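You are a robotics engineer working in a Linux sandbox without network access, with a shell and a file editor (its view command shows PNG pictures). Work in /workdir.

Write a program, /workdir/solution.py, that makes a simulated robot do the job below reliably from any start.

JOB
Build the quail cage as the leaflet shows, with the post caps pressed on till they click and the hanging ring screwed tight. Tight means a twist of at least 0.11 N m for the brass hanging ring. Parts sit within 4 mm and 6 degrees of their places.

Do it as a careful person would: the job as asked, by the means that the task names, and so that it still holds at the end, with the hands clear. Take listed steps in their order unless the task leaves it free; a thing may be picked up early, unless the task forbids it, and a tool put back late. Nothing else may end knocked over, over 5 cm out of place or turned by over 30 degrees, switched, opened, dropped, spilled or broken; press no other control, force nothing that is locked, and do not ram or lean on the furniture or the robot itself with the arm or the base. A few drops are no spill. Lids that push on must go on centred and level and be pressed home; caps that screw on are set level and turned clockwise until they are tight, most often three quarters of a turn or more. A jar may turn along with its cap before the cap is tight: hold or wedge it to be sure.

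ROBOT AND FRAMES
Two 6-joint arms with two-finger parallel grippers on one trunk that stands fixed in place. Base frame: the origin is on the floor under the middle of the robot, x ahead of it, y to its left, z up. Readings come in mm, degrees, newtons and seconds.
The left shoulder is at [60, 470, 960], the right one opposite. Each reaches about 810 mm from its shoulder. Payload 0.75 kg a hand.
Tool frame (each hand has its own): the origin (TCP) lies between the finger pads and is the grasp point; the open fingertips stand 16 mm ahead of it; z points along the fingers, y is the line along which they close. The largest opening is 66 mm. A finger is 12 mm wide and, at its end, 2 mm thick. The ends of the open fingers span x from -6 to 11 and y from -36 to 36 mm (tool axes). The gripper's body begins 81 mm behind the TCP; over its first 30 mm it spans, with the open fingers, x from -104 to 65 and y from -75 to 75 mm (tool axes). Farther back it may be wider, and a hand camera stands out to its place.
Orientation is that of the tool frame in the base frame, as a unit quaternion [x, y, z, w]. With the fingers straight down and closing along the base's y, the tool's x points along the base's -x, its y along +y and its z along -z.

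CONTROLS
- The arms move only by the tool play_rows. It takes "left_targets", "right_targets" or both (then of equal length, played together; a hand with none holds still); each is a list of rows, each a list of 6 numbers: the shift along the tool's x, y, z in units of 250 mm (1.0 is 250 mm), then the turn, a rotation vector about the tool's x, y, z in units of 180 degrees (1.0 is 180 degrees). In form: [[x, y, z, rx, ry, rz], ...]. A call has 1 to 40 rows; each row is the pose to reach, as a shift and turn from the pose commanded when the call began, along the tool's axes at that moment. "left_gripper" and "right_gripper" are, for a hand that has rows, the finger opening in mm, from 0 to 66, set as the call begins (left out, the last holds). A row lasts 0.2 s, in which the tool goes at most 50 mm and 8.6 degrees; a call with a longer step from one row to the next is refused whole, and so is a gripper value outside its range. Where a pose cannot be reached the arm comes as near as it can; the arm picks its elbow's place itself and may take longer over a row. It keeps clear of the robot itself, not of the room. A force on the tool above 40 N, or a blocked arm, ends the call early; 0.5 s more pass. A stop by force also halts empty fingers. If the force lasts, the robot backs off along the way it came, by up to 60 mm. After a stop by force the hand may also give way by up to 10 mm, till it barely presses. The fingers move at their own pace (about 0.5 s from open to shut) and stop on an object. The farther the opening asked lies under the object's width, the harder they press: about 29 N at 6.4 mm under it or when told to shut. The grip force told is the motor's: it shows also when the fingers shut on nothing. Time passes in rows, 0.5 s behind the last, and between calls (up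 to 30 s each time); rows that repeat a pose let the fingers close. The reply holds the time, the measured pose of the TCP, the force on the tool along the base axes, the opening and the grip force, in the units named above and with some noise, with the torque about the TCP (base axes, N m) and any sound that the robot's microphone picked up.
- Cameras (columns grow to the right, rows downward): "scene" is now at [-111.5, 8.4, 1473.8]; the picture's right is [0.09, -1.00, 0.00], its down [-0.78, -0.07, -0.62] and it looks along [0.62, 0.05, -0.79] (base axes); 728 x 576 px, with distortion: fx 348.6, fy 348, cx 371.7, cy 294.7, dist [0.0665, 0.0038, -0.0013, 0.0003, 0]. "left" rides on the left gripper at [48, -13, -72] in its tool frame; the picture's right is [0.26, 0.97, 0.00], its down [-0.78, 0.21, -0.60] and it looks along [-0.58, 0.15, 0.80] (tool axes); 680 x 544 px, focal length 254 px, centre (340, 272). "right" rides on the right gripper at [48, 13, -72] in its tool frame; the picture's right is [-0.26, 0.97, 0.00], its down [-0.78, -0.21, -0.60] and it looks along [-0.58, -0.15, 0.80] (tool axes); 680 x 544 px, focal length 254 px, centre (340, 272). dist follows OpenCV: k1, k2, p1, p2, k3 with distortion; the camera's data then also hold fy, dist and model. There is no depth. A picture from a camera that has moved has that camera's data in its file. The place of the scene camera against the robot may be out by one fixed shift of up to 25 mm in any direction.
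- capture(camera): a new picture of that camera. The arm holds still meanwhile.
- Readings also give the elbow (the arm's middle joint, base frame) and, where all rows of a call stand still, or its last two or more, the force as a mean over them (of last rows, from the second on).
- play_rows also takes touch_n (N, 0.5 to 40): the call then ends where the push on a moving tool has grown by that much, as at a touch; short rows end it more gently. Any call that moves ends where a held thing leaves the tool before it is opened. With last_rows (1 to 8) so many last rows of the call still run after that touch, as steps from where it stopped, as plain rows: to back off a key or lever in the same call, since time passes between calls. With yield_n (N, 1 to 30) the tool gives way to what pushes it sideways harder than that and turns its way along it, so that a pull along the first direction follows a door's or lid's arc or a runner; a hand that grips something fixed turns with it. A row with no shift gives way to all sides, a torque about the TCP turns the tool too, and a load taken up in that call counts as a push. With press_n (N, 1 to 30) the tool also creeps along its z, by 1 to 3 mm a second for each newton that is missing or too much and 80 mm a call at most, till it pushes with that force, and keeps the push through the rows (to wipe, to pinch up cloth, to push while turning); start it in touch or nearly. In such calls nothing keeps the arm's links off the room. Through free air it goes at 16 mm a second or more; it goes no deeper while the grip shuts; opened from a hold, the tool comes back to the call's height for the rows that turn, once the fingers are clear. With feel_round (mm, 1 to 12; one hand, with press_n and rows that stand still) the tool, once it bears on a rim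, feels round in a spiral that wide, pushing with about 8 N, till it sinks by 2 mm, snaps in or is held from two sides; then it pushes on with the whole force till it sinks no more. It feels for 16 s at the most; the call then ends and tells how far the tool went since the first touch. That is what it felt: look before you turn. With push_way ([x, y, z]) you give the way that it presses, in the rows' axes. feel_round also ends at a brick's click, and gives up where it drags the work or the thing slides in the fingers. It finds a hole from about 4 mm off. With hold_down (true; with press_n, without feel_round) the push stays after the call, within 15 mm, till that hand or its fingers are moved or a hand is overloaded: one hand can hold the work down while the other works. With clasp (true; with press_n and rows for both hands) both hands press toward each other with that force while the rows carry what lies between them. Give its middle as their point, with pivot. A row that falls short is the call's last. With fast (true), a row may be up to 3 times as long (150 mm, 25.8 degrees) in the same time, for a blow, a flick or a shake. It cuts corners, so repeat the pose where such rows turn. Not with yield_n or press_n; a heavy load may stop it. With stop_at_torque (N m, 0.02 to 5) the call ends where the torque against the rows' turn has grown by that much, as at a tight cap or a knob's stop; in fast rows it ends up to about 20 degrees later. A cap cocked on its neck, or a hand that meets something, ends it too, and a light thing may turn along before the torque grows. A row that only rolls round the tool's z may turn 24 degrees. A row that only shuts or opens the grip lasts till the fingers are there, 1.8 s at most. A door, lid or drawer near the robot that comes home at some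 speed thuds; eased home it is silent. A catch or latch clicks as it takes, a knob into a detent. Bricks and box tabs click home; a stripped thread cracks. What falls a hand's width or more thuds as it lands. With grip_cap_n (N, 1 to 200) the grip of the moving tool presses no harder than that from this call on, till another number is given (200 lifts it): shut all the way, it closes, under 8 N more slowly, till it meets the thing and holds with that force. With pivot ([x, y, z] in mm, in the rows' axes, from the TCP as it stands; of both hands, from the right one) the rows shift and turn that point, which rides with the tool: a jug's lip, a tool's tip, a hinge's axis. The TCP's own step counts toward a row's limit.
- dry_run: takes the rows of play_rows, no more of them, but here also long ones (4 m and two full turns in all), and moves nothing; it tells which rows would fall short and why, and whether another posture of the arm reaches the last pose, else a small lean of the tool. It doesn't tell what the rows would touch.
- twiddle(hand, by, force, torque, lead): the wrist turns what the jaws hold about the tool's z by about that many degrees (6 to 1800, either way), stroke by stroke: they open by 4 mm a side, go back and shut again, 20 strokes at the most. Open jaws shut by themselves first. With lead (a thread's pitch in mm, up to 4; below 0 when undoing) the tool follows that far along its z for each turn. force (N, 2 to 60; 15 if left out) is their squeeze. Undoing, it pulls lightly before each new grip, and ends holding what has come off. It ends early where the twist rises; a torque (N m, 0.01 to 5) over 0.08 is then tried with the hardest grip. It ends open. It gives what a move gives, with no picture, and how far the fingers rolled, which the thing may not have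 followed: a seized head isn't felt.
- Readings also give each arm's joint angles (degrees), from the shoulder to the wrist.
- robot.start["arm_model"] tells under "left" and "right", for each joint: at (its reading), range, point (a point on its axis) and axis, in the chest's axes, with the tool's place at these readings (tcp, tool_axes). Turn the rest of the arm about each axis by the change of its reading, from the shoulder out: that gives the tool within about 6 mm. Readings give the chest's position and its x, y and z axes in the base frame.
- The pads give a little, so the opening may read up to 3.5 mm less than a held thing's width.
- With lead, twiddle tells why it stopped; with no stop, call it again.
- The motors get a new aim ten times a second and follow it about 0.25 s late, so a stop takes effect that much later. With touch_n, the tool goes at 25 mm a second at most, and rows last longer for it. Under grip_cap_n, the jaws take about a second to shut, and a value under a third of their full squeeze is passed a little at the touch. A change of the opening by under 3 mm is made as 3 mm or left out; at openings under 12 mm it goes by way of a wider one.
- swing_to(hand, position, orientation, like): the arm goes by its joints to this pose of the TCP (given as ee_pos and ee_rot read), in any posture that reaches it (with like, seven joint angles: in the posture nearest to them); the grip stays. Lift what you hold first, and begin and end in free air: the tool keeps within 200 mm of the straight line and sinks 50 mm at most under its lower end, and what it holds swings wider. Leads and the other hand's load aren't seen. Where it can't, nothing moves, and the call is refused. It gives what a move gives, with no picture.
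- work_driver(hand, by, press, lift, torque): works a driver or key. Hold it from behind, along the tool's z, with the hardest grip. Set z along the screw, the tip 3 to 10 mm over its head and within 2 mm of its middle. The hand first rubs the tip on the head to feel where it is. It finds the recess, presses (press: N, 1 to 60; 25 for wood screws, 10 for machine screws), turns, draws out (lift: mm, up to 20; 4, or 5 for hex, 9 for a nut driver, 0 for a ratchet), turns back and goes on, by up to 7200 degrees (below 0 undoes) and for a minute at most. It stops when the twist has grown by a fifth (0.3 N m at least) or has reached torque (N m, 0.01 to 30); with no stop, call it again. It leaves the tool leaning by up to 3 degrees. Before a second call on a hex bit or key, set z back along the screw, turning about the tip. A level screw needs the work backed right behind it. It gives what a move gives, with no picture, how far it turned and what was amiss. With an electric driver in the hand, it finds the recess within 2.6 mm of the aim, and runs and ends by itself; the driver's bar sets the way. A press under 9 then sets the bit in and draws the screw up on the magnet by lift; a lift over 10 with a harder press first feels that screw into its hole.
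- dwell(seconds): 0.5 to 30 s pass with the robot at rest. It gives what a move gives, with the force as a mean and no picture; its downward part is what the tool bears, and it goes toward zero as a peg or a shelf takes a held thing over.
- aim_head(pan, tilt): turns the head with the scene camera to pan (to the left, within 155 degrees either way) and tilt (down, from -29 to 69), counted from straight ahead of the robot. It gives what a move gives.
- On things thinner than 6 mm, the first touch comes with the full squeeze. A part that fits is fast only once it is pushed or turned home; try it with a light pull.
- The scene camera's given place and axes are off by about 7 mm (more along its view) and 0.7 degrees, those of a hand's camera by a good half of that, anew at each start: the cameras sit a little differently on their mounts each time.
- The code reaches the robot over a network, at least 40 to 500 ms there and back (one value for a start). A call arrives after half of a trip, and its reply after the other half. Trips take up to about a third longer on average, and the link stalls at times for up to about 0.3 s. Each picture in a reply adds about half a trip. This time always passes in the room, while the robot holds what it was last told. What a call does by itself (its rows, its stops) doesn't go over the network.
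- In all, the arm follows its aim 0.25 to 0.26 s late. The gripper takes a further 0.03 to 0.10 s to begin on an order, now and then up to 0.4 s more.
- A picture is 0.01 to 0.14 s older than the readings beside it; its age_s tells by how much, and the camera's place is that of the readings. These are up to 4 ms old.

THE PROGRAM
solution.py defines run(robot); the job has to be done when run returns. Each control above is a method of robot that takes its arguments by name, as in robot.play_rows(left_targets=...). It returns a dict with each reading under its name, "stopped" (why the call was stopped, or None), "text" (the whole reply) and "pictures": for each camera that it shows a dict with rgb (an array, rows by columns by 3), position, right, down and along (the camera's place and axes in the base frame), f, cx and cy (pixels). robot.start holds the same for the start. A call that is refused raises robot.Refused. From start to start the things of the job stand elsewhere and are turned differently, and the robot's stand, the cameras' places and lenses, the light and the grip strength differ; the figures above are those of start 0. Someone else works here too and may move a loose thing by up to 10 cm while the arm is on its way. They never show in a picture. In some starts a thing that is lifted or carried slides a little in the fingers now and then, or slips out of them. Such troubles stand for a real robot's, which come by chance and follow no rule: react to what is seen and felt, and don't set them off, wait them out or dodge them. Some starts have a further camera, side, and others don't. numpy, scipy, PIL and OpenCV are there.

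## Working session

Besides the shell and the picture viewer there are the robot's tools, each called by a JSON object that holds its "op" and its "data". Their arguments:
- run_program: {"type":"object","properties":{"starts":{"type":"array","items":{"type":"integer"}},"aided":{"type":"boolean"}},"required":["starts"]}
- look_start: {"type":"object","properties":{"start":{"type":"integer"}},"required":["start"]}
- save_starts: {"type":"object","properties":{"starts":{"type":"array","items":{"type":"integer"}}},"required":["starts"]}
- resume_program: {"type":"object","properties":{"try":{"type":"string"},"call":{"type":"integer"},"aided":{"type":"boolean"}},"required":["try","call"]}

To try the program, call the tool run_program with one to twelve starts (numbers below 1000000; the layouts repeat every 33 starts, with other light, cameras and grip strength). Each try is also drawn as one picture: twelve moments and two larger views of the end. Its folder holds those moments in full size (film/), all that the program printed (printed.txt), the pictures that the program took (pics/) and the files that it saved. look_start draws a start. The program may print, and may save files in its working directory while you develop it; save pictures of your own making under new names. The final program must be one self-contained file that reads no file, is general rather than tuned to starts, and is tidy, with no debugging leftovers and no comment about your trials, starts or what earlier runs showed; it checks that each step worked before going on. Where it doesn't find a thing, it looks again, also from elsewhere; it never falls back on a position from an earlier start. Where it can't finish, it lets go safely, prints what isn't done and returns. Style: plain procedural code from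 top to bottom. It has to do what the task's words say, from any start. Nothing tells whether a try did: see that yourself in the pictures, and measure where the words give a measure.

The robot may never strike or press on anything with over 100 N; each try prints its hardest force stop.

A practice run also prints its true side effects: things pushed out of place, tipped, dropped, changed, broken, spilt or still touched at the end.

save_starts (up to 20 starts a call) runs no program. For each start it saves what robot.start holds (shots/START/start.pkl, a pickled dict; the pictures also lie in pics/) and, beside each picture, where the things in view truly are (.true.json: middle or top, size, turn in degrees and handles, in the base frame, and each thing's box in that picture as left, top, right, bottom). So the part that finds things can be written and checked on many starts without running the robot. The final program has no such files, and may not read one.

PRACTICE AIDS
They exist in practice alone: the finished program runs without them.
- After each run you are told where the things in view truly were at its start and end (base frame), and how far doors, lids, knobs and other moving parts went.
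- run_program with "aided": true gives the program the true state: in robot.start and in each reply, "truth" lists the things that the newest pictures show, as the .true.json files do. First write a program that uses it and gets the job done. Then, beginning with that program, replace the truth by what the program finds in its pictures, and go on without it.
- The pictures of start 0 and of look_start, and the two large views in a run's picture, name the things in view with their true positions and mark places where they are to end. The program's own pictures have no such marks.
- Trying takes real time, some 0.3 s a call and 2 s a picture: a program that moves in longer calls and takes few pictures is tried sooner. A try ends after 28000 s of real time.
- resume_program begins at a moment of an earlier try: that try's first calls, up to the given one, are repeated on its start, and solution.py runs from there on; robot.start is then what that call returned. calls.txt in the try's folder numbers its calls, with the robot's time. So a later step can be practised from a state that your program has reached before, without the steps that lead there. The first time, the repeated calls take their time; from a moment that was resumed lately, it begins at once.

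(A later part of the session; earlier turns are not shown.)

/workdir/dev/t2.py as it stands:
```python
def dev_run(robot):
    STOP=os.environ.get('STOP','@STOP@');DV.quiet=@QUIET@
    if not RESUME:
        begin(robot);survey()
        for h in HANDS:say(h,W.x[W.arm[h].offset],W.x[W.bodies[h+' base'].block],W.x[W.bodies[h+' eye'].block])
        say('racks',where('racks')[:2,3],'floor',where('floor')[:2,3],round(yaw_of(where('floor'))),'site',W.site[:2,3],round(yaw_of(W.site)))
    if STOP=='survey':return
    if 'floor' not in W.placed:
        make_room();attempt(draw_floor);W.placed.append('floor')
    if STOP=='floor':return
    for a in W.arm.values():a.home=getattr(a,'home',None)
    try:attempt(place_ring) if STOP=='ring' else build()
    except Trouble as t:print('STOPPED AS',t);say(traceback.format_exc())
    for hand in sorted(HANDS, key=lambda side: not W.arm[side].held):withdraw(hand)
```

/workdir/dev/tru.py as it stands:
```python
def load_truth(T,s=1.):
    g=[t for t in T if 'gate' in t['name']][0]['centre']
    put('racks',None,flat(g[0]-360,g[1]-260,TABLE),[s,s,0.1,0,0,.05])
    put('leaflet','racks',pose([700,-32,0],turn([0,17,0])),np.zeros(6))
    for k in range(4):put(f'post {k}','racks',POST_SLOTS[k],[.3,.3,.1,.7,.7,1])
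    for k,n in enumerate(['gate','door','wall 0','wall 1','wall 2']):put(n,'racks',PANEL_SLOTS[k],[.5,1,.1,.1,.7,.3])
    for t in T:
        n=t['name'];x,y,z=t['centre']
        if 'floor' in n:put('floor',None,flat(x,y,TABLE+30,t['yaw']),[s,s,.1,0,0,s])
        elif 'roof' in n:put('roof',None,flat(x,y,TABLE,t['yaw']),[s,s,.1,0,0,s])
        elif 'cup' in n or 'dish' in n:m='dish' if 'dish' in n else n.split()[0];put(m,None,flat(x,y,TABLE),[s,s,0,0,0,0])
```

View /workdir/runs/019_start34/film.png

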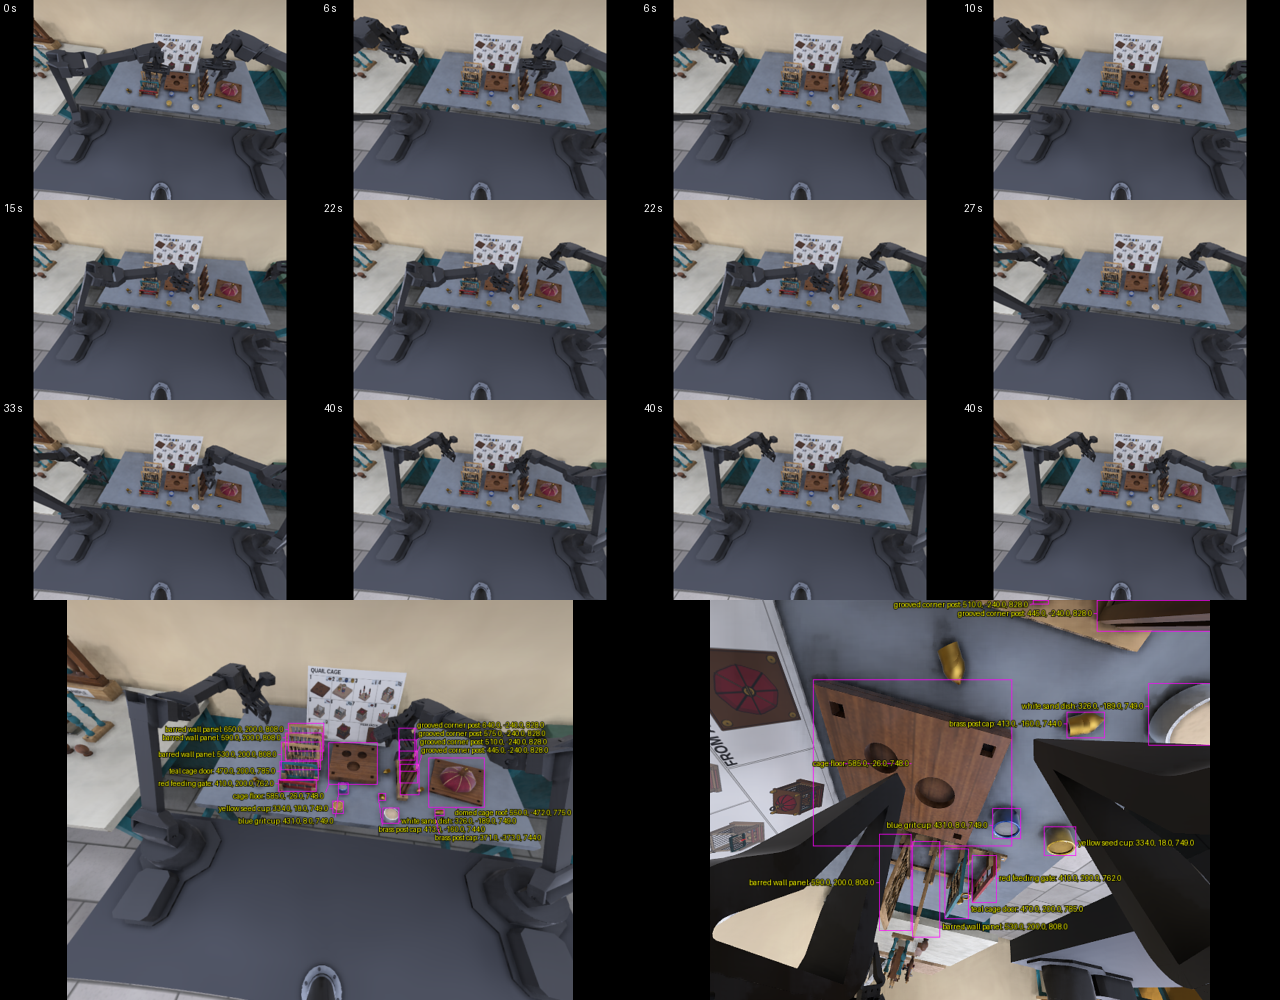

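```bash
cd /workdir && wc -l src/*.py && cat build.sh && cat dev/fk.sh && ls runs | tail -30
```

```text
   152 src/a_arm.py
   152 src/b_parts.py
   415 src/c_see.py
   304 src/d_move.py
   204 src/e_look.py
   205 src/f_find.py
   426 src/g_handle.py
   441 src/h_job.py
   132 src/z_run.py
  2431 total
#!/bin/bash
# build.sh            -> final file;  [STOP=..] [QUIET=0] build.sh main.py [checkpoint] -> development build
cd /workdir
if [ -z "$1" ]; then cat src/*.py | sed -e :a -e '/^\n*$/{$d;N;ba' -e '}' > solution.py
else (cat src/*.py dev/dog.py dev/tru.py dev/hook.py; echo "DOG=${DOG:-4500};RESUME='${2:+/workdir/$2}'"; sed "s/@STOP@/$STOP/;s/@QUIET@/${QUIET:-0}/" $1) > solution.py; fi
python3 -m py_compile solution.py
#!/bin/bash
# fk.sh layouts... : dry kinematic runs from the surveyed states; one line each in /tmp/fk/L.out
cd /workdir; mkdir -p /tmp/fk; STOP= QUIET=1 DOG=900; (cat src/*.py dev/dog.py dev/tru.py dev/hook.py; echo "DOG=900;RESUME=''"; sed "s/@STOP@//;s/@QUIET@/1/" dev/t2.py) > /tmp/fk/sol.py
printf "%s\n" "$@" | OMP_NUM_THREADS=1 xargs -P 2 -I{} bash -c 'f=$(python3 -c "exec(open(\"/workdir/dev/lay.py\").read());print(layout_cks()[{}])"); rm -rf /tmp/fk/{}; mkdir -p /tmp/fk/{}; FKDIR=/tmp/fk/{} python3 dev/fake.py {} $f > /tmp/fk/{}.out 2>&1; rm -f /tmp/fk/{}/st_* /tmp/fk/{}/o_*'
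014_start2
014_start21
014_start25
014_start4
014_start7
014_start9
015_start7
016_start7
017_start7
018_start7
019_start34
019_start36
019_start38
019_start41
019_start43
019_start44
019_start46
019_start49
019_start50
019_start52
020_start53
020_start56
020_start57
020_start59
020_start60
020_start61
020_start62
020_start63
020_start65
021_start7
```

```bash
cd /workdir && cat src/a_arm.py src/b_parts.py
```

```text
"""Builds the quail cage of the leaflet with two soft arms.

One Kalman filter holds the errors of the arms and cameras and the pose of every part. It is fed with
the parts' edges as found in the pictures. Units: mm, degrees, newtons; a pose is a 4 x 4 matrix.
"""
from contextlib import suppress
from functools import cache
from types import SimpleNamespace

import cv2
import numpy as np

cv2.setNumThreads(1)
inv = np.linalg.inv
norm = np.linalg.norm
W = SimpleNamespace()  # all that is known about the robot and the table; filled in by begin()

# ---------------------------------------------------------------- poses

UP = np.array([0.0, 0.0, 1.0])


def turn(vector):
    """Rotation matrix of a rotation vector in degrees."""
    return cv2.Rodrigues(np.radians(np.array(vector, float)))[0]


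def turn_of(R):
    """Rotation vector, in degrees, of a rotation matrix."""
    skew = np.array([R[2, 1] - R[1, 2], R[0, 2] - R[2, 0], R[1, 0] - R[0, 1]]) / 2
    size, cos = norm(skew), (np.trace(R) - 1) / 2
    if size < 1e-4 and cos < 0:
        return np.degrees(cv2.Rodrigues(np.array(R))[0].ravel())
    return skew * np.degrees(np.arctan2(size, cos)) / max(size, 1e-12)


def pose(place=(0, 0, 0), R=None):
    M = np.eye(4)
    M[:3, 3] = place
    if R is not None:
        M[:3, :3] = R
    return M


def flat(x, y, z, yaw=0.0):
    return pose([x, y, z], turn([0, 0, yaw]))


def yaw_of(M, axis=0):
    return np.degrees(np.arctan2(M[1, axis], M[0, axis]))


def wrap(angle, period=360.0):
    return (angle + period / 2) % period - period / 2


def carry(M, points):
    return np.asarray(points, float) @ M[:3, :3].T + M[:3, 3]


def lifted(M, height):
    return pose([0, 0, height]) @ M


def between(A, B, share):
    return pose(A[:3, 3] + share * (B - A)[:3, 3], turn(share * turn_of(B[:3, :3] @ A[:3, :3].T)) @ A[:3, :3])


def unit(v):
    return v / np.maximum(norm(v, axis=-1, keepdims=True), 1e-9)


def cross(a, b):
    return a[..., [1, 2, 0]] * b[..., [2, 0, 1]] - a[..., [2, 0, 1]] * b[..., [1, 2, 0]]


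def pointing(yaw, tilt, roll=0.0):
    """Tool axes: fingers down, swung up by tilt towards the direction yaw, then rolled."""
    return turn([0, 0, yaw]) @ turn([0, 180 - tilt, 0]) @ turn([0, 0, roll])


# ---------------------------------------------------------------- the arms

HANDS = ("left", "right")
OTHER = {"left": "right", "right": "left"}
SENSE = {"left": -1, "right": 1}  # the arms are mirror images
SHOULDER = {"left": np.array([60.0, 470.0, 960.0]), "right": np.array([60.0, -470.0, 960.0])}
UPPER_ARM, FOREARM, WRIST = np.array([60.0, 0.0, 300.0]), 300.0, 199.8
JOINT_LOW = np.array([-120, -70, 24, -165, 12, -171.0])  # clear of the stops and the singular postures
JOINT_HIGH = np.array([120, 68.5, 165, 165, 120, 171.0])


def base_of(hand, true):
    """The pose of an arm's shoulder: the true one, or the one that the robot reckons with."""
    return where(hand + " base") if true else pose(SHOULDER[hand])


def links(hand, q, true=True):
    """Tool pose, and a point on each joint's axis with the axis itself."""
    s, base = SENSE[hand], base_of(hand, true)
    shoulder, R = base[:3, 3], base[:3, :3] @ turn([0, 0, s * q[0]])
    side = R[:, 1]
    elbow = shoulder + R @ turn([0, q[1], 0]) @ UPPER_ARM
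    R = R @ turn([0, q[1] + q[2] - 90, 0])
    wrist, along = elbow + FOREARM * R[:, 0], R[:, 0]
    R = R @ turn([s * q[3], 0, 0])
    hinge = R[:, 1]
    R = R @ turn([0, q[4] + 90, 0]) @ turn([0, 0, s * q[5]])
    return (pose(wrist + WRIST * R[:, 2], R), np.array([shoulder, shoulder, elbow, wrist, wrist, wrist]),
            np.array([s * base[:3, 2], side, side, s * along, hinge, s * R[:, 2]]))


def forward(hand, q, true=True):
    return links(hand, q, true)[0]


def backward(hand, M, true=True):
    """Joint angles for a tool pose, with the elbow up and the wrist bent forward; None beyond reach."""
    M = inv(base_of(hand, true)) @ M
    s, w = SENSE[hand], M[:3, 3] - WRIST * M[:3, 2]
    d, upper = norm(w), norm(UPPER_ARM)
    if not 60 < d < upper + FOREARM - 0.1:
        return None
    azimuth, rise = np.degrees([np.arctan2(w[1], w[0]), np.arcsin(w[2] / d)])
    a = np.degrees(np.arccos((upper ** 2 + d * d - FOREARM ** 2) / (2 * upper * d)))
    b = np.degrees(np.arccos((FOREARM ** 2 + d * d - upper ** 2) / (2 * FOREARM * d)))
    lean = 90 - rise - a - np.degrees(np.arctan2(UPPER_ARM[0], UPPER_ARM[2]))
    R = (turn([0, 0, azimuth]) @ turn([0, b - rise, 0])).T @ M[:3, :3]
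    roll, bend, spin = np.degrees([np.arctan2(R[1, 2], -R[2, 2]), np.arccos(np.clip(R[0, 2], -1, 1)),
                                   np.arctan2(R[0, 1], -R[0, 0])])
    return np.array([s * azimuth, lean, b - rise + 90 - lean, s * roll, bend, s * spin])


def weight_on(hand, q):
    """Torque of the arm's own weight about each joint, in N m."""
    tool, points, axes = links(hand, q, False)
    middles = np.array([0.3 * points[1] + 0.7 * points[2], 0.4 * points[2] + 0.6 * points[3],
                        carry(tool, [-8, 0, -105])])
    pulls = np.array([[1, 1, 1], [1, 1, 1], [0, 1, 1], [0, 0, 1], [0, 0, 1], [0, 0, 1]]) * [7.8, 7.3, 7.1]
    return (cross(pulls @ middles - pulls.sum(1)[:, None] * points, -UP) * axes).sum(1) / 1000


def twists(points, axes):
    """Twists (speed at the origin, spin) of turns by one degree about the given axes, as columns."""
    return np.radians(np.hstack([cross(points, axes), axes])).T


def speeds(twist, point):
    """How a point moves under each column of twist."""
    return twist[:3] + cross(twist[3:].T, np.asarray(point, float)).T


# ---------------------------------------------------------------- shapes of the parts

TABLE = 733.0
COLOURS = dict(table=(120, 130, 145), walnut=(108, 75, 58), beech=(165, 138, 102),
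               rack=(125, 104, 78), brass=(160, 122, 42), wire=(185, 165, 100), red=(145, 52, 55), teal=(48, 108, 120),
               crimson=(120, 52, 68), yellow=(175, 152, 62), blue=(100, 120, 195), white=(190, 197, 208),
               sand=(185, 165, 135), grit=(138, 140, 148), seed=(140, 108, 45),
               hole=(45, 32, 25), paper=(175, 180, 190), metal=(55, 57, 68))
FLOOR, WELL_DEPTH = 30.0, 14.0
WELLS = {"dish": (0.0, 34.0, 28.6), "blue": (36.0, -40.0, 21.6), "yellow": (-36.0, -40.0, 21.6)}  # x, y, radius
CUP_RADIUS = {"dish": 28.0, "blue": 21.0, "yellow": 21.0}
CORNER, TENON, POST_TOP, PEG_TOP = 85.0, 14.0, 140.0, 163.0  # a post's heights count from the top of its tenon
GROOVE = 6.7
PANEL_HEIGHT = {"wall": 139.0, "gate": 46.0, "door": 92.0}
ROOF_PLATE, KNOB_TOP, STUD_TOP = 8.0, 72.0, 84.0
CAP_OUTLINE = [(9.7, 0), (9.7, 13), (10.8, 16.5), (9.3, 22), (0.8, 31.5)]  # radius, height
BARREL, EYE_MIDDLE, EYE, WIRE = (11.8, 14.5), 31.3, 14.0, 2.6
QUARTERS = [np.array([x, y, 0.0]) for x, y in ((1, 1), (-1, 1), (-1, -1), (1, -1))]
POSTS, CAPS = [f"post {k}" for k in range(4)], [f"cap {k}" for k in range(4)]
PANELS = ["gate", "door", "wall 0", "wall 1", "wall 2"]
SMALL = [*WELLS, "ring", *CAPS]
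PARTS = ["floor", "roof", *POSTS, *PANELS, *SMALL]
POST_SLOTS = [flat(395 + 65 * k, -180, 20) for k in range(4)]  # on the racks, whose frame lies on the table
PANEL_SLOTS = [flat(360 + 60 * k, 260, 6, 90) for k in range(5)]


def edge_rows(points, along, out, one, two, colour, beyond=None):
    """Edge samples: place, direction, way out, the two faces' normals, colour inside, colour outside or 0."""
    columns = (points, along, out, one, two, COLOURS[colour], COLOURS[beyond] if beyond else (0, 0, 0))
    return np.hstack([np.broadcast_to(np.asarray(c, float), np.shape(points)) for c in columns])


def spaced(length, step):
    count = max(2, int(length / step))
    return ((np.arange(count) + 0.5) / count - 0.5) * (length - min(2.0, 0.2 * length))


def box_edges(middle, size, colour, step=6.0):
    rows, axes = [], np.eye(3)
    for k in range(3):
        for a, b, _ in QUARTERS:
            one, two = a * axes[k - 1], b * axes[k - 2]
            points = middle + (one + two) * size / 2 + spaced(size[k], step)[:, None] * axes[k]
            rows.append(edge_rows(points, axes[k], one + two, one, two, colour))
    return np.vstack(rows)


def spokes(count, phase=0.0):
    a = (np.arange(count) + phase) * 2 * np.pi / count
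    return np.stack([np.cos(a), np.sin(a), 0 * a], 1)


def circle_edges(middle, radius, colour, beyond, count=24):
    out = spokes(count)
    return edge_rows(middle + radius * out, cross(UP, out), out, UP, -UP, colour, beyond)


def lathe_edges(outline, colour, step=2.5):
    """Edges of a turned body whose outline is given as (radius, height) from the bottom up."""
    outline = np.array([(0, outline[0][1]), *outline, (0, outline[-1][1])], float)
    slopes = unit(np.diff(outline, axis=0))
    rows, out = [], spokes(48)
    for k in range(1, len(outline) - 1):
        rim = spokes(int(np.clip(3 * outline[k, 0], 6, 48)))
        one, two = (dz * rim - dr * UP for dr, dz in slopes[k - 1:k + 1])
        rows.append(edge_rows(outline[k, 0] * rim + outline[k, 1] * UP, cross(UP, rim), one + two, one, two, colour))
    for k in range(1, len(outline) - 2):
        dr, dz = slopes[k]
        one, two = (dz * spokes(48, phase) - dr * UP for phase in (-0.5, 0.5))
        for t in spaced(norm(outline[k + 1] - outline[k]), step):
            r, z = (outline[k] + outline[k + 1]) / 2 + t * slopes[k]
            rows.append(edge_rows(r * out + z * UP, dr * out + dz * UP, one + two, one, two, colour))
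    return np.vstack(rows)


def eye_edges():
    rows, across = [], np.array([0.0, 1.0, 0.0])
    for out in spokes(28)[:, [0, 2, 1]]:
        if out[2] > -0.8:
            normal, one, two = (spokes(16, phase)[:, :2] @ [out, across] for phase in (0, -0.5, 0.5))
            rows.append(edge_rows(EYE_MIDDLE * UP + EYE * out + WIRE * normal, cross(out, across), normal, one, two,
                                  "wire"))
    return np.vstack(rows)


def post_edges():
    """The corners of a post, its ends beside the grooves, and the lips of the grooves."""
    rows, heights = [], np.arange(2.0, POST_TOP, 5)[:, None] * UP
    for out in spokes(4):
        side, ribs = cross(UP, out), np.array([-9.5, -7.5, -5.5, 5.5, 7.5, 9.5])[:, None]
        rows.append(edge_rows(11 * (out + side) + heights, UP, out + side, out, side, "walnut"))
        rows.append(edge_rows(11 * out + ribs * side, side, out - UP, out, -UP, "walnut"))
        rows.append(edge_rows(11 * out + ribs[[0, 1, 4, 5]] * side + POST_TOP * UP, side, out + UP, out, UP, "walnut"))
        rows += [edge_rows(11 * out + GROOVE / 2 * lip + heights[1:-3:2], UP, lip, out, -out, "hole", "walnut")
                 for lip in (side, -side)]
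    return np.vstack(rows)


def shape(boxes=(), lathes=(), marks=(), plain=(), drums=(), hollow=()):
    """A shape from boxes (middle, size, colour), turned bodies (outline, colour) and further edges. Of plain
    boxes and drums no edges are looked for, and hollow boxes can be seen through. The shape's solids are
    rows of middle, half size, roundness, opacity and colour; its hull is a cloud of points on its outside."""
    solids = [[*m, *np.divide(s, 2), 0, opaque, *COLOURS[c]]
              for some, opaque in ((boxes, 1), (plain, 1), (hollow, 0)) for m, s, c in some]
    for outline, colour in [*lathes, *drums]:
        radius, low, high = max(r for r, _ in outline), outline[0][1], outline[-1][1]
        solids.append([0, 0, (low + high) / 2, radius, radius, (high - low) / 2, 1, 1, *COLOURS[colour]])
    rows = [box_edges(np.array(m, float), np.array(s, float), c) for m, s, c in boxes]
    rows += [lathe_edges(*body) for body in lathes] + list(marks)
    unseen = [box_edges(np.array(m, float), np.array(s, float), c) for m, s, c in plain]
    hull = np.vstack(rows + unseen + [lathe_edges(*body) for body in drums])[:, :3]
    return SimpleNamespace(solids=np.array(solids), edges=np.vstack(rows + [np.zeros((0, 21))]), hull=hull)


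def make_shapes():
    shapes = {}
    marks = [circle_edges([x, y, 0], r, "hole", "walnut") for x, y, r in WELLS.values()]
    for corner in QUARTERS:
        for out in spokes(4):
            points = CORNER * corner + 7.1 * out + spaced(12, 3.5)[:, None] * cross(UP, out)
            marks.append(edge_rows(points, cross(UP, out), out, UP, -UP, "hole", "walnut"))
    shapes["floor"] = shape([((0, 0, -FLOOR / 2), (210, 210, FLOOR), "walnut")], marks=marks)
    for name, colour, filling in (("dish", "white", "sand"), ("blue", "blue", "grit"), ("yellow", "yellow", "seed")):
        r = CUP_RADIUS[name]
        rim = [circle_edges(32 * UP, r - 0.4, colour, None, 48), circle_edges(32 * UP, r - 3, filling, colour, 36)]
        collar = [(r + 2, WELL_DEPTH), (r + 2, WELL_DEPTH + 2)]  # hides the edge of the well
        shapes[name] = shape(drums=[([(r, 0), (r, 31.5)], colour), (collar, colour)], marks=rim)
    shapes["post"] = shape(lathes=[([(4.8, POST_TOP), (4.8, PEG_TOP - 3.5), (2.5, PEG_TOP)], "beech")],
                           marks=[post_edges()], plain=[((0, 0, POST_TOP / 2), (22, 22, POST_TOP), "walnut"),
                                                        ((0, 0, -TENON / 2), (13, 13, TENON), "walnut")])
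    for name, colour in (("wall", "beech"), ("gate", "red"), ("door", "teal")):
        h = PANEL_HEIGHT[name]
        shapes[name] = shape([((0, 0, z), (156, 6, 12), colour) for z in (6, h - 6)]
                             + [((x, 0, h / 2), (12, 6, h - 24), colour) for x in (-72, 72)],
                             plain=[((0, 0, h / 2), (132, 3, h - 24), "beech")])
    shapes["roof"] = shape([((0, 0, ROOF_PLATE / 2), (200, 200, ROOF_PLATE), "walnut")],
                           [([(12.5, 48), (12.5, KNOB_TOP)], "walnut"), ([(2.7, KNOB_TOP), (2.7, STUD_TOP)], "brass")],
                           [circle_edges(CORNER * c + ROOF_PLATE * UP, 5.5, "hole", "walnut", 12) for c in QUARTERS],
                           drums=[([(r, ROOF_PLATE), (r, z)], "crimson") for r, z in ((67, 22), (54, 36), (36, 47))])
    shapes["cap"] = shape(lathes=[(CAP_OUTLINE, "brass")])
    shapes["ring"] = shape(lathes=[([(BARREL[0], 0), BARREL], "brass")], marks=[eye_edges()],
                           hollow=[((0, 0, EYE_MIDDLE), (2 * (EYE + WIRE), 2 * WIRE, 2 * (EYE + WIRE)), "brass")])
    blocks = [((slot[0, 3] + x, 260 + y, 20), (6, 18, 28), "rack") for slot in PANEL_SLOTS for x in (-7, 7)
              for y in (-70, 70)]
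    shapes["racks"] = shape([((492.5, -180, 10), (255, 40, 20), "rack")]
                            + [((480, 260 + y, 3), (300, 18, 6), "rack") for y in (-70, 70)], plain=blocks)
    shapes["leaflet"] = shape(plain=[((10, 0, 142), (20, 430, 284), "paper")])
    shapes["trunk"] = shape(plain=[((0, 0, 790), (370, 1200, 100), "metal")]
                            + [((40, y, 870), (200, 170, 140), "metal") for y in (-470, 470)])
    return shapes
```

```bash
cd /workdir && cat src/g_handle.py
```

```text
# ---------------------------------------------------------------- planning grasps

ROUND = range(0, 360, 15)
BACK = 45.0  # the length of the straight approach


def grasps_at(points, yaws, tilts, best_tilt, width, depth=9.0, rolls=(0, 180), cost=0.0, leans=(0,), pad=PAD_X):
    """Grasps: tool poses in a part's frame, with their costs. The pads meet the points depth ahead of the TCP.
    A grasp may be taken with a lean to the side; the part then swings into line with the pads. The fingers come
    opened wide, need room for the opening girth, and leave ajar."""
    return [SimpleNamespace(pose=pose(point, R) @ pose([-pad, 0, -depth]), point=point, width=width, least=width - 5,
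                            taken=pose(point, turn(lean * flat(0, 0, 0, yaw)[:3, 0]) @ R) @ pose([-pad, 0, -depth]),
                            wide=min(width + 18, 66), girth=min(width + 18, 66), ajar=min(width + 13, 66),
                            cost=cost + abs(tilt - best_tilt) / 60 + abs(point[0]) / 40 + abs(lean) / 12)
            for point in np.array(points, float) for yaw in yaws for tilt in tilts for lean in leans
            for R in [pointing(yaw, tilt, roll) for roll in rolls]]


def make_grasps():
    grasps = {name: grasps_at([(0, 0, 24)], ROUND, (0, 10, 18, 24, 36, 48), 0, 2 * r, leans=(0, -9, 9))
              for name, r in CUP_RADIUS.items()}
    grasps["post"] = [grasp for below, cost in ((34, 0), (22, 0.2)) for grasp in grasps_at(
        [(0, 0, POST_TOP - below)], range(0, 360, 90), range(0, 100, 10), 20, 22, 6, cost=cost)]
    for grasp in grasps["post"]:
        grasp.cost += 0.5 * (grasp.pose[2, 0] > 0.2)  # from above, the camera does not see the post's foot
    for name, h in PANEL_HEIGHT.items():
        grasps[name] = [grasp for depth, cost in ((-2, 0), (11, 0.3))
                        for grasp in grasps_at([(x, 0, h - 6) for x in (0, -16, 16, -32, 32)], (0, 180),
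                                               range(0, 70, 10), 0, 6, depth, cost=cost, leans=(0, -6, 6, -12, 12))]
    grasps["roof"] = grasps_at([(0, 0, 61)], ROUND, range(0, 90, 10), 0, 25, 6)
    grasps["cap"] = (grasps_at([(0, 0, 12)], ROUND, range(0, 141, 8), 48, 20.5, 11)
                     + grasps_at([(0, 0, 15.5)], ROUND, [90], 90, 31.5, 10, (90, 270), 1.5))
    grasps["ring"] = (grasps_at([(0, 0, EYE_MIDDLE)], (90, 270), range(54, 141, 6), 64, 2 * (EYE + WIRE), 12)
                      + grasps_at([(0, 0, 7)], (90, 270), range(60, 141, 10), 105, 2 * BARREL[0], 10, cost=0.3)
                      + grasps_at([(0, 0, 9)], (0, 180), (0,), 0, 2 * BARREL[0], 10, (0,), pad=0.7))
    grasps["presser"] = grasps_at([(0, 0, 25.5)], ROUND, range(0, 36, 6), -10, 12.5, 16)
    return grasps


def pinches(name, hand):
    """Shallow, narrow grasps from all sides, for a cap or the ring that lies where the proper ones have no room.
    The best are those that meet the part with the middle of both pads."""
    M, world, grasps = where(name), solids(without=name), []
    points = carry(M, [(0, 0, z) for z in ((6, 10, EYE_MIDDLE) if name == "ring" else (8, 12, 15, 18))])
    for grasp in grasps_at(points, range(0, 360, 10), range(0, 57, 7), 0, 0, 12.5, leans=(0, -10, 10, -20, 20)):
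        if reach(hand, grasp.taken) is not None:
            x, y, z = carry(inv(grasp.taken) @ M, W.shapes[kind(name)].hull).T
            near, miss = (np.abs(x - PAD_X) < 9) & (z < 19), np.hypot(np.abs(x - PAD_X).clip(1.5) - 1.5, z.clip(12) - 12)
            ends = y[near].min(), y[near].max()
            tool, width = grasp.taken @ pose([0, np.mean(ends), 0]), np.ptp(ends)
            balls = hand_balls(hand, width + 8)
            gap = gaps(world, np.c_[carry(tool, balls[:, :3]), balls[:, 3]]).min()
            cost = 0.4 * sum(miss[near & (np.abs(y - end) < 0.15)].min() for end in ends) + 0.5 * max(2 - gap, 0)
            grasps.append(SimpleNamespace(pose=inv(M) @ tool, taken=inv(M) @ tool, point=carry(inv(M) @ tool, TIPS[0]),
                                          width=width, least=12, wide=width + 8, girth=width - 6, ajar=width + 13, cost=cost))
    return grasps


def awkwardness(hand, tool, rise, on_tool, world, open_world=None):
    """The cost of working at a tool pose, coming along the fingers and leaving upward or the reverse."""
    poses = [tool, lifted(tool, rise), tool @ pose([0, 0, -BACK]), tool @ pose([0, 0, -15]), lifted(tool, rise / 2)]
    postures, gap = [], 25.0
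    for M in poses:
        postures.append(reach(hand, M))
        if postures[-1] is None or np.abs(postures[-1] - postures[0]).max() > 75:
            return np.inf
    for k, q in enumerate(postures):
        gap = min(gap, room(hand, q, on_tool, world if k in (1, 4) or open_world is None else open_world))
        if gap < 1.0:
            return np.inf
    return max(map(strain, postures)) + max(1 - gap / 10, 0)


def drop_for(hand, grasp, job, seat, world):
    """The cost of bringing a part in this grasp to a seat, and the least height over it to let go at."""
    tool, on_tool = seat @ grasp.pose, hand_balls(hand, grasp.ajar)
    q, options = reach(hand, lifted(tool, job.hover)), [(np.inf, 0)]
    for drop in job.drops if q is not None else ():
        if drop / 30 < min(options)[0]:
            options.append((awkwardness(hand, lifted(tool, drop), job.hover - drop, on_tool, world) + drop / 30, drop))
    return (*min(options), q)


def seat_for(hand, grasp, job, world, start, memory):
    """The cheapest seat for a part that is brought from the posture start: cost, the seat's number, and the
    height to let go at. For screwing, the wrist is best wound back."""
    options = [(np.inf, 0, 0)]
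    for k, seat in enumerate(job.seats()):
        key = hand, grasp.ajar, np.rint(seat @ grasp.pose * [20, 20, 20, 0.5]).astype(int).tobytes()
        if key not in memory:
            memory[key] = drop_for(hand, grasp, job, seat, world)
        cost, drop, q = memory[key]
        if cost < np.inf:
            way = (SENSE[hand] * q[5] + 171) / 100 if job.fasten is screw_on else np.abs(q - start).sum() / 1200
            options.append((cost + way, k, drop))
    return min(options)


def ways_to_take(job, M, grasps=None):
    """The hands and grasps, cheapest first, that may take a part lying at the pose M, judged by reach alone."""
    options = []
    for grasp in filter(job.suits, grasps or W.grasps[kind(job.name)]):
        tool = M @ grasp.taken
        if abs(tool[2, 1]) < 0.4 and tool[2, 2] < 0.02:
            cost, postures = grasp.cost + 3 * abs(tool[2, 1]), [(hand, reach(hand, tool)) for hand in HANDS]
            options += [(cost + strain(q), cost, hand, grasp, q) for hand, q in postures if q is not None]
    return sorted(options, key=lambda option: option[0])


def rise_of(name):
    """How far a part is lifted straight up to come free."""
    return 45 if name in PANELS else 35


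def plan(job):
    """The best hand and grasp for taking a part to one of the job's seats, or None."""
    name, best, memory = job.name, None, {}
    M, world, open_world = where(name), solids(without=name), solids()
    for least, cost, hand, grasp, q in ways_to_take(job, M, job.grasps and job.grasps()):
        if best and least > best.cost - 0.25:
            break
        cost += awkwardness(hand, M @ grasp.taken, rise_of(name), hand_balls(hand, grasp.girth), world,
                            world if name in CAPS + ["ring"] else open_world)
        if cost < (best.cost if best else np.inf):
            placing, seat, drop = seat_for(hand, grasp, job, world, q, memory)
            if cost + placing < (best.cost if best else np.inf):
                best = SimpleNamespace(cost=cost + placing, hand=hand, grasp=grasp, seat=seat, drop=drop)
    return best


# ---------------------------------------------------------------- taking and setting down

def landmarks():
    """The parts by which the cage is told, the plainest first."""
    return [name for name in W.placed if known(name) and name in ["roof", *WELLS, *POSTS]] + ["floor"]


def shaken(share):
    """Allows for the cage sliding on the table, and for its posts and roof shifting in their play."""
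    for name in landmarks():
        if name == "floor":
            loosen(name, share * np.array([2.8, 2.8, 0, 0, 0, 1.4]))
        elif name not in WELLS:
            loosen(name, share * np.array([0.1, 0.1, 0.1, 0.7, 0.7, 0.5] if name in POSTS else [1, 1, 0.3, 0.1, 0.1, 0.4]))


def spot(name, cameras, spread):
    """Looks at a part, and at the cage if the part is on it or both cameras look. Tells whether the part was seen."""
    loosen(name, spread)
    names = [name]
    if len(cameras) > 1 or "floor" in family_line(name):
        shaken(0.15)
        names = list(dict.fromkeys(landmarks() + names))
    suspects = [body for body in dict.fromkeys(["floor", name]) if body in names and W.bodies[body].parent != "racks"]
    return found(look(cameras, names, suspects)[name])


def note_rest(name, parent, M):
    """Remembers a pose at which a part may be found if it gets lost."""
    W.rests[name] = [(parent, inv(where(parent)) @ M)] + W.rests.get(name, [])[:1]


def lose(name):
    """Forgets where a part is, and looks for it in the last pictures."""
    note_rest(name, W.bodies[name].parent, where(name))
    W.hints, W.bodies[name].present = [where(name)[:3, 3]], False
    W.hints += discover(W.pics[-1], [name])


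def take(name, hand, grasp):
    """Closes the fingers, which stand open before the part, on it."""
    arm = W.arm[hand]
    for distance in (BACK, 22):
        if distance < BACK:
            slide(hand, where(name) @ grasp.taken @ pose([0, 0, -distance]))
        loose = W.bodies[name].parent is None
        if not spot(name, [hand], NUDGE if loose else NUDGE / 2) and loose:
            lose(name)
            raise Trouble(f"the {name} is not where it was")
    tool = where(name) @ grasp.taken
    settle(hand, tool @ pose([0, 0, -16]), TIPS, 1.5, 2)
    slide(hand, tool, 0.2)
    settle(hand, tool, TIPS, 0.9, 3)
    set_fingers(hand, 0)
    if not max(grasp.least, 2) < arm.opening < grasp.width + 4:
        lose(name)
        raise Trouble(f"the fingers missed the {name}")
    note_rest(name, W.bodies[name].parent, where(name))
    arm.home, local = W.rests[name][0], inv(where(hand)) @ where(name)
    point, across = carry(local, grasp.point), local[:3, :3] @ grasp.pose[:3, 1]
    R = turn(np.degrees(cross(across, np.array([0, 1.0, 0])))) @ local[:3, :3]
    arm.held, arm.grasp = name, grasp
    put(name, hand, pose(point * [1, 0, 1] - R @ grasp.point, R), [1, 0.4, 1, 1, 1.5, 1])


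def grasp_in(hand):
    """The grasp as the hand has it now."""
    return SimpleNamespace(pose=inv(where(W.arm[hand].held)) @ where(hand), ajar=W.arm[hand].grasp.ajar)


def post_observer(hand, job, grasp, number, drop, afresh=False):
    """Takes the other hand to where it will see the part go in."""
    seat = job.seats()[number]
    poses = [lifted(seat, job.entry + 7), lifted(seat, job.hover), lifted(seat, drop), where(job.name)]
    tools = [M @ grasp.pose for M in poses]
    postures = [backward(hand, tool) for tool in tools + [tools[2] @ pose([0, 0, -BACK])]]
    busy = [arm_balls(hand, q, hand_balls(hand, grasp.ajar)) for q in postures if q is not None]
    keys = carry(lifted(seat, job.entry), job.keys)
    subjects = {mate: subject_at(keys[[norm(keys - where(mate)[:3, 3], axis=1).argmin()]], where(mate),
                                 [1.5, 1.5, 1, 0.5, 0.5, 0.7]) for mate in job.mates}
    subjects[job.name] = subject_at(keys, tools[0], [1.5, 1.5, 1.5, 0.5, 2.5, 0.5])
    watch(OTHER[hand], subjects, busy or [other_balls(OTHER[hand])], {job.name: poses[0]}, afresh)


def check_grip(hand):
    if W.arm[hand].opening < 2:
        raise Trouble(f"the {W.arm[hand].held} has slipped out")


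def fetch(job, choice):
    name, hand, grasp = job.name, choice.hand, choice.grasp
    tool = where(name) @ grasp.taken
    make_way(hand, [tool, tool @ pose([0, 0, -BACK]), lifted(tool, rise_of(name))])
    travel(hand, reach(hand, tool @ pose([0, 0, -BACK])), grasp.wide)
    if job.mates:
        post_observer(hand, job, grasp, choice.seat, choice.drop)
    take(name, hand, grasp)
    slide(hand, lifted(where(hand), rise_of(name)), 0.2, free=False)


def tool_for(hand, seat):
    """The tool pose that has the held part at the seat."""
    return seat @ grasp_in(hand).pose


def height_over(name, seat):
    return where(name)[2, 3] - seat[2, 3]


def lower(hand, job, seat, end):
    """Lowers the held part in steps to the height end over its seat. Returns the height at which it came to rest."""
    height = min(height_over(job.name, seat), job.entry + 5)
    for _ in range(24):
        rest = height_over(job.name, seat)
        if rest < end + 0.8 or rest - height > (job.push if rest < job.entry - 3 else 5):
            break
        step = 20 if rest < job.entry - 10 and rest - height < 3 else 3.5
        height = max(height - step, min(height - 2.5, end + 1))
        slide(hand, tool_for(hand, lifted(seat, height)), 0.2, free=height > job.entry + 1)
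    return height_over(job.name, seat)


def sight(hand, job, number, drop, afresh):
    """Looks at the held part and its mates, from further sides until the other hand's camera has seen them."""
    for count in range(3 if job.mates else 1):
        check_grip(hand)
        if job.mates and (afresh or count):
            post_observer(hand, job, grasp_in(hand), number, drop, afresh=True)
        spot(job.name, [OTHER[hand], hand] if job.mates else [hand], SLIP * 0.7)
        seen = sum(found(best_share(mate), 0.4) for mate in job.mates)
        if job.mates and found(W.shares[OTHER[hand]][job.name]) and 2 * seen >= len(job.mates):
            return


def carry_over(hand, job):
    """Carries the held part to above the best seat. Returns the seat's number and the height to let go at."""
    check_grip(hand)
    spot(job.name, [hand], SLIP)
    world, (aside, height) = solids(without=job.name), misfit(job)
    if job.mates and aside < 8 and height < job.entry:
        return nearest_seat(job), drop_for(hand, grasp_in(hand), job, job.seats()[nearest_seat(job)], world)[1]
    cost, number, drop = seat_for(hand, grasp_in(hand), job, world, angles(hand), {})
    if cost == np.inf:
        cost, number, drop = seat_for(hand, W.arm[hand].grasp, job, world, angles(hand), {})
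    goal = reach(hand, tool_for(hand, lifted(job.seats()[number], job.hover))) if cost < np.inf else None
    if goal is None:
        raise Trouble(f"the {job.name} cannot be brought to its place")
    tool = tool_for(hand, lifted(job.seats()[number], drop))
    make_way(hand, [forward(hand, goal), tool, tool @ pose([0, 0, -BACK])])
    travel(hand, goal)
    return number, drop


def go_on(hand, job, number, drop):
    """Looks whether a wide part has entered at all of its keys, as it may just have swung in the fingers, and if so
    lowers it on. Returns its height."""
    loosen(job.name, SLIP)
    sight(hand, job, number, drop, False)
    seat = job.seats()[number]
    miss = carry(where(job.name), job.keys) - carry(seat, job.keys)
    if miss[:, 2].max() > job.entry - 5 or norm(miss[:, :2], axis=1).max() > 6:
        return job.entry
    return lower(hand, job, seat, drop)


def set_down(hand, job):
    """Carries the held part to a seat and lowers it in. What has gone in deep is never pulled out again, as the
    cage would come along. Returns the seat's number."""
    name, wide = job.name, len(job.keys) > 1
    number, drop = carry_over(hand, job)
    note_rest(name, job.base, job.seats()[number])
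    sight(hand, job, number, drop, False)
    for count in range(6):
        rest = height_over(name, job.seats()[number])
        if job.mates and rest > job.entry - 1:
            if not W.arm[hand].anchored or count:
                anchor(hand)
            slide(hand, tool_for(hand, lifted(job.seats()[number], job.entry + 7)))
        if job.mates:
            sight(hand, job, number, drop, count in (2, 4))
        seat, keys = job.seats()[number], carry(inv(grasp_in(hand).pose), job.keys)
        cost, least, _ = drop_for(hand, grasp_in(hand), job, seat, solids(without=name))
        drop = least if cost < np.inf else drop
        if rest > job.entry - 1:
            settle(hand, tool_for(hand, lifted(seat, job.entry + 5)), keys, 0.8 if job.mates else 2, 4)
        rest = lower(hand, job, seat, max(drop, job.entry - 19) if wide and rest > job.entry - 14 else drop)
        if wide and rest < job.entry - 3:
            rest = go_on(hand, job, number, drop)
        deep = rest < job.entry - 14
        if job.fasten(hand, job, seat) if job.fasten else rest < drop + 3 or deep and (rest < 60 or count > 1):
            return number
        clearance = 1 if deep else job.entry + 10 - (carry(where(name), job.keys) - carry(seat, job.keys))[:, 2].min()
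        slide(hand, lifted(where(hand), clearance), 0.2, free=False)
        shaken(1)
        loosen(name, SLIP + 0.5)
    raise Trouble(f"the {name} does not go into its place")


def inspect(hand, job, spread):
    """Looks, if need be from further sides, whether a part that this hand has let go lies where it is thought to."""
    name, other = job.name, OTHER[hand]
    if not job.mates:
        return spot(name, [hand], spread)
    for count in range(3):
        if count:
            subject = subject_at(carry(where(name), job.keys), where(name), [2, 2, 4, 1, 1, 1])
            watch(other, {name: subject}, [other_balls(other)], {}, True)
        spot(name, [other, hand], spread)
        if found(W.shares[other][name] if name in PANELS else best_share(name), 0.5):
            return True
    return found(best_share(name), 0.6)


def let_go(hand, job, seat):
    """Opens the fingers, draws them back and looks whether the part has stayed."""
    arm, name = W.arm[hand], job.name
    set_fingers(hand, max(arm.grasp.ajar, arm.opening + 8))
    arm.held = None
    put(name, job.base, inv(where(job.base)) @ seat, job.play)
    slide(hand, where(hand) @ pose([0, 0, -BACK]), free=False)
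    anchor(hand)
    shaken(1 if job.mates else 0)
    if not inspect(hand, job, np.multiply(job.play, 0.5)):
        lose(name)
        hunt([name], W.hints)


def nearest_seat(job):
    return np.argmin([norm(turn_of(seat[:3, :3] @ where(job.name)[:3, :3].T)) for seat in job.seats()])


def misfit(job):
    """How far (mm) the part is off the nearest of its seats: to the side, and in height."""
    points = np.vstack([job.keys, job.keys[0] + 30 * UP])
    misses = [np.abs(carry(where(job.name), points) - carry(seat, points)) for seat in job.seats()]
    miss = min(misses, key=np.sum)
    return norm(miss[:, :2], axis=1).max(), miss[:, 2].max()


def bring(job, choice):
    """Takes a part and sets it down on one of the job's seats."""
    if not holder(job.name):
        fetch(job, choice)
    hand = holder(job.name)
    number = set_down(hand, job)
    let_go(hand, job, job.seats()[number])


def push_home(job):
    """Takes hold of a part that has stuck on its way in, and pushes it on."""
    seat, top = job.seats()[nearest_seat(job)], where(job.name)
    rest = height_over(job.name, seat)
    choice = plan(SimpleNamespace(**{**vars(job), "seats": lambda: [seat], "hover": rest + 1,
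                                     "drops": [drop for drop in job.drops if drop < rest - 3]}))
    if choice:
        hand, tool = choice.hand, top @ choice.grasp.taken @ pose([0, 0, -BACK])
        make_way(hand, [tool, top @ choice.grasp.taken, seat @ choice.grasp.pose])
        travel(hand, reach(hand, tool), choice.grasp.wide)
        take(job.name, hand, choice.grasp)
        lower(hand, job, seat, choice.drop - 3)
        let_go(hand, job, seat)


def sits(job):
    """Whether a part is in its seat. If it has only gone in part of the way, it is pushed home first."""
    if holder(job.name) or not job.mates:
        return False
    for allowed in (3.5, 6):
        aside, height = misfit(job)
        if aside < 6 and allowed < height < job.entry - 2 and not job.fasten:
            push_home(job)
    aside, height = misfit(job)
    return job.name in W.fastened if job.fasten else aside < 6 and height < max(7, job.entry - 14)


def deliver(name, stages):
    """Does the first of the jobs that stages() gives. The later ones lay the part so that earlier ones can be done."""
    allowed = 9
    for _ in range(5):
        hunt([name], W.hints)
        jobs = stages()
        if sits(jobs[0]):
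            return
        for rank, job in enumerate(jobs[:allowed]):
            choice = None if holder(name) else plan(job)
            if choice or holder(name) and job.suits(W.arm[holder(name)].grasp) and rank == W.rank:
                break
        else:
            break
        W.rank, allowed = rank, max(rank, 1)
        bring(job, choice)
        if rank == 0 and not job.mates:
            return
    raise Trouble(f"no grasp brings the {name} to its place")
```

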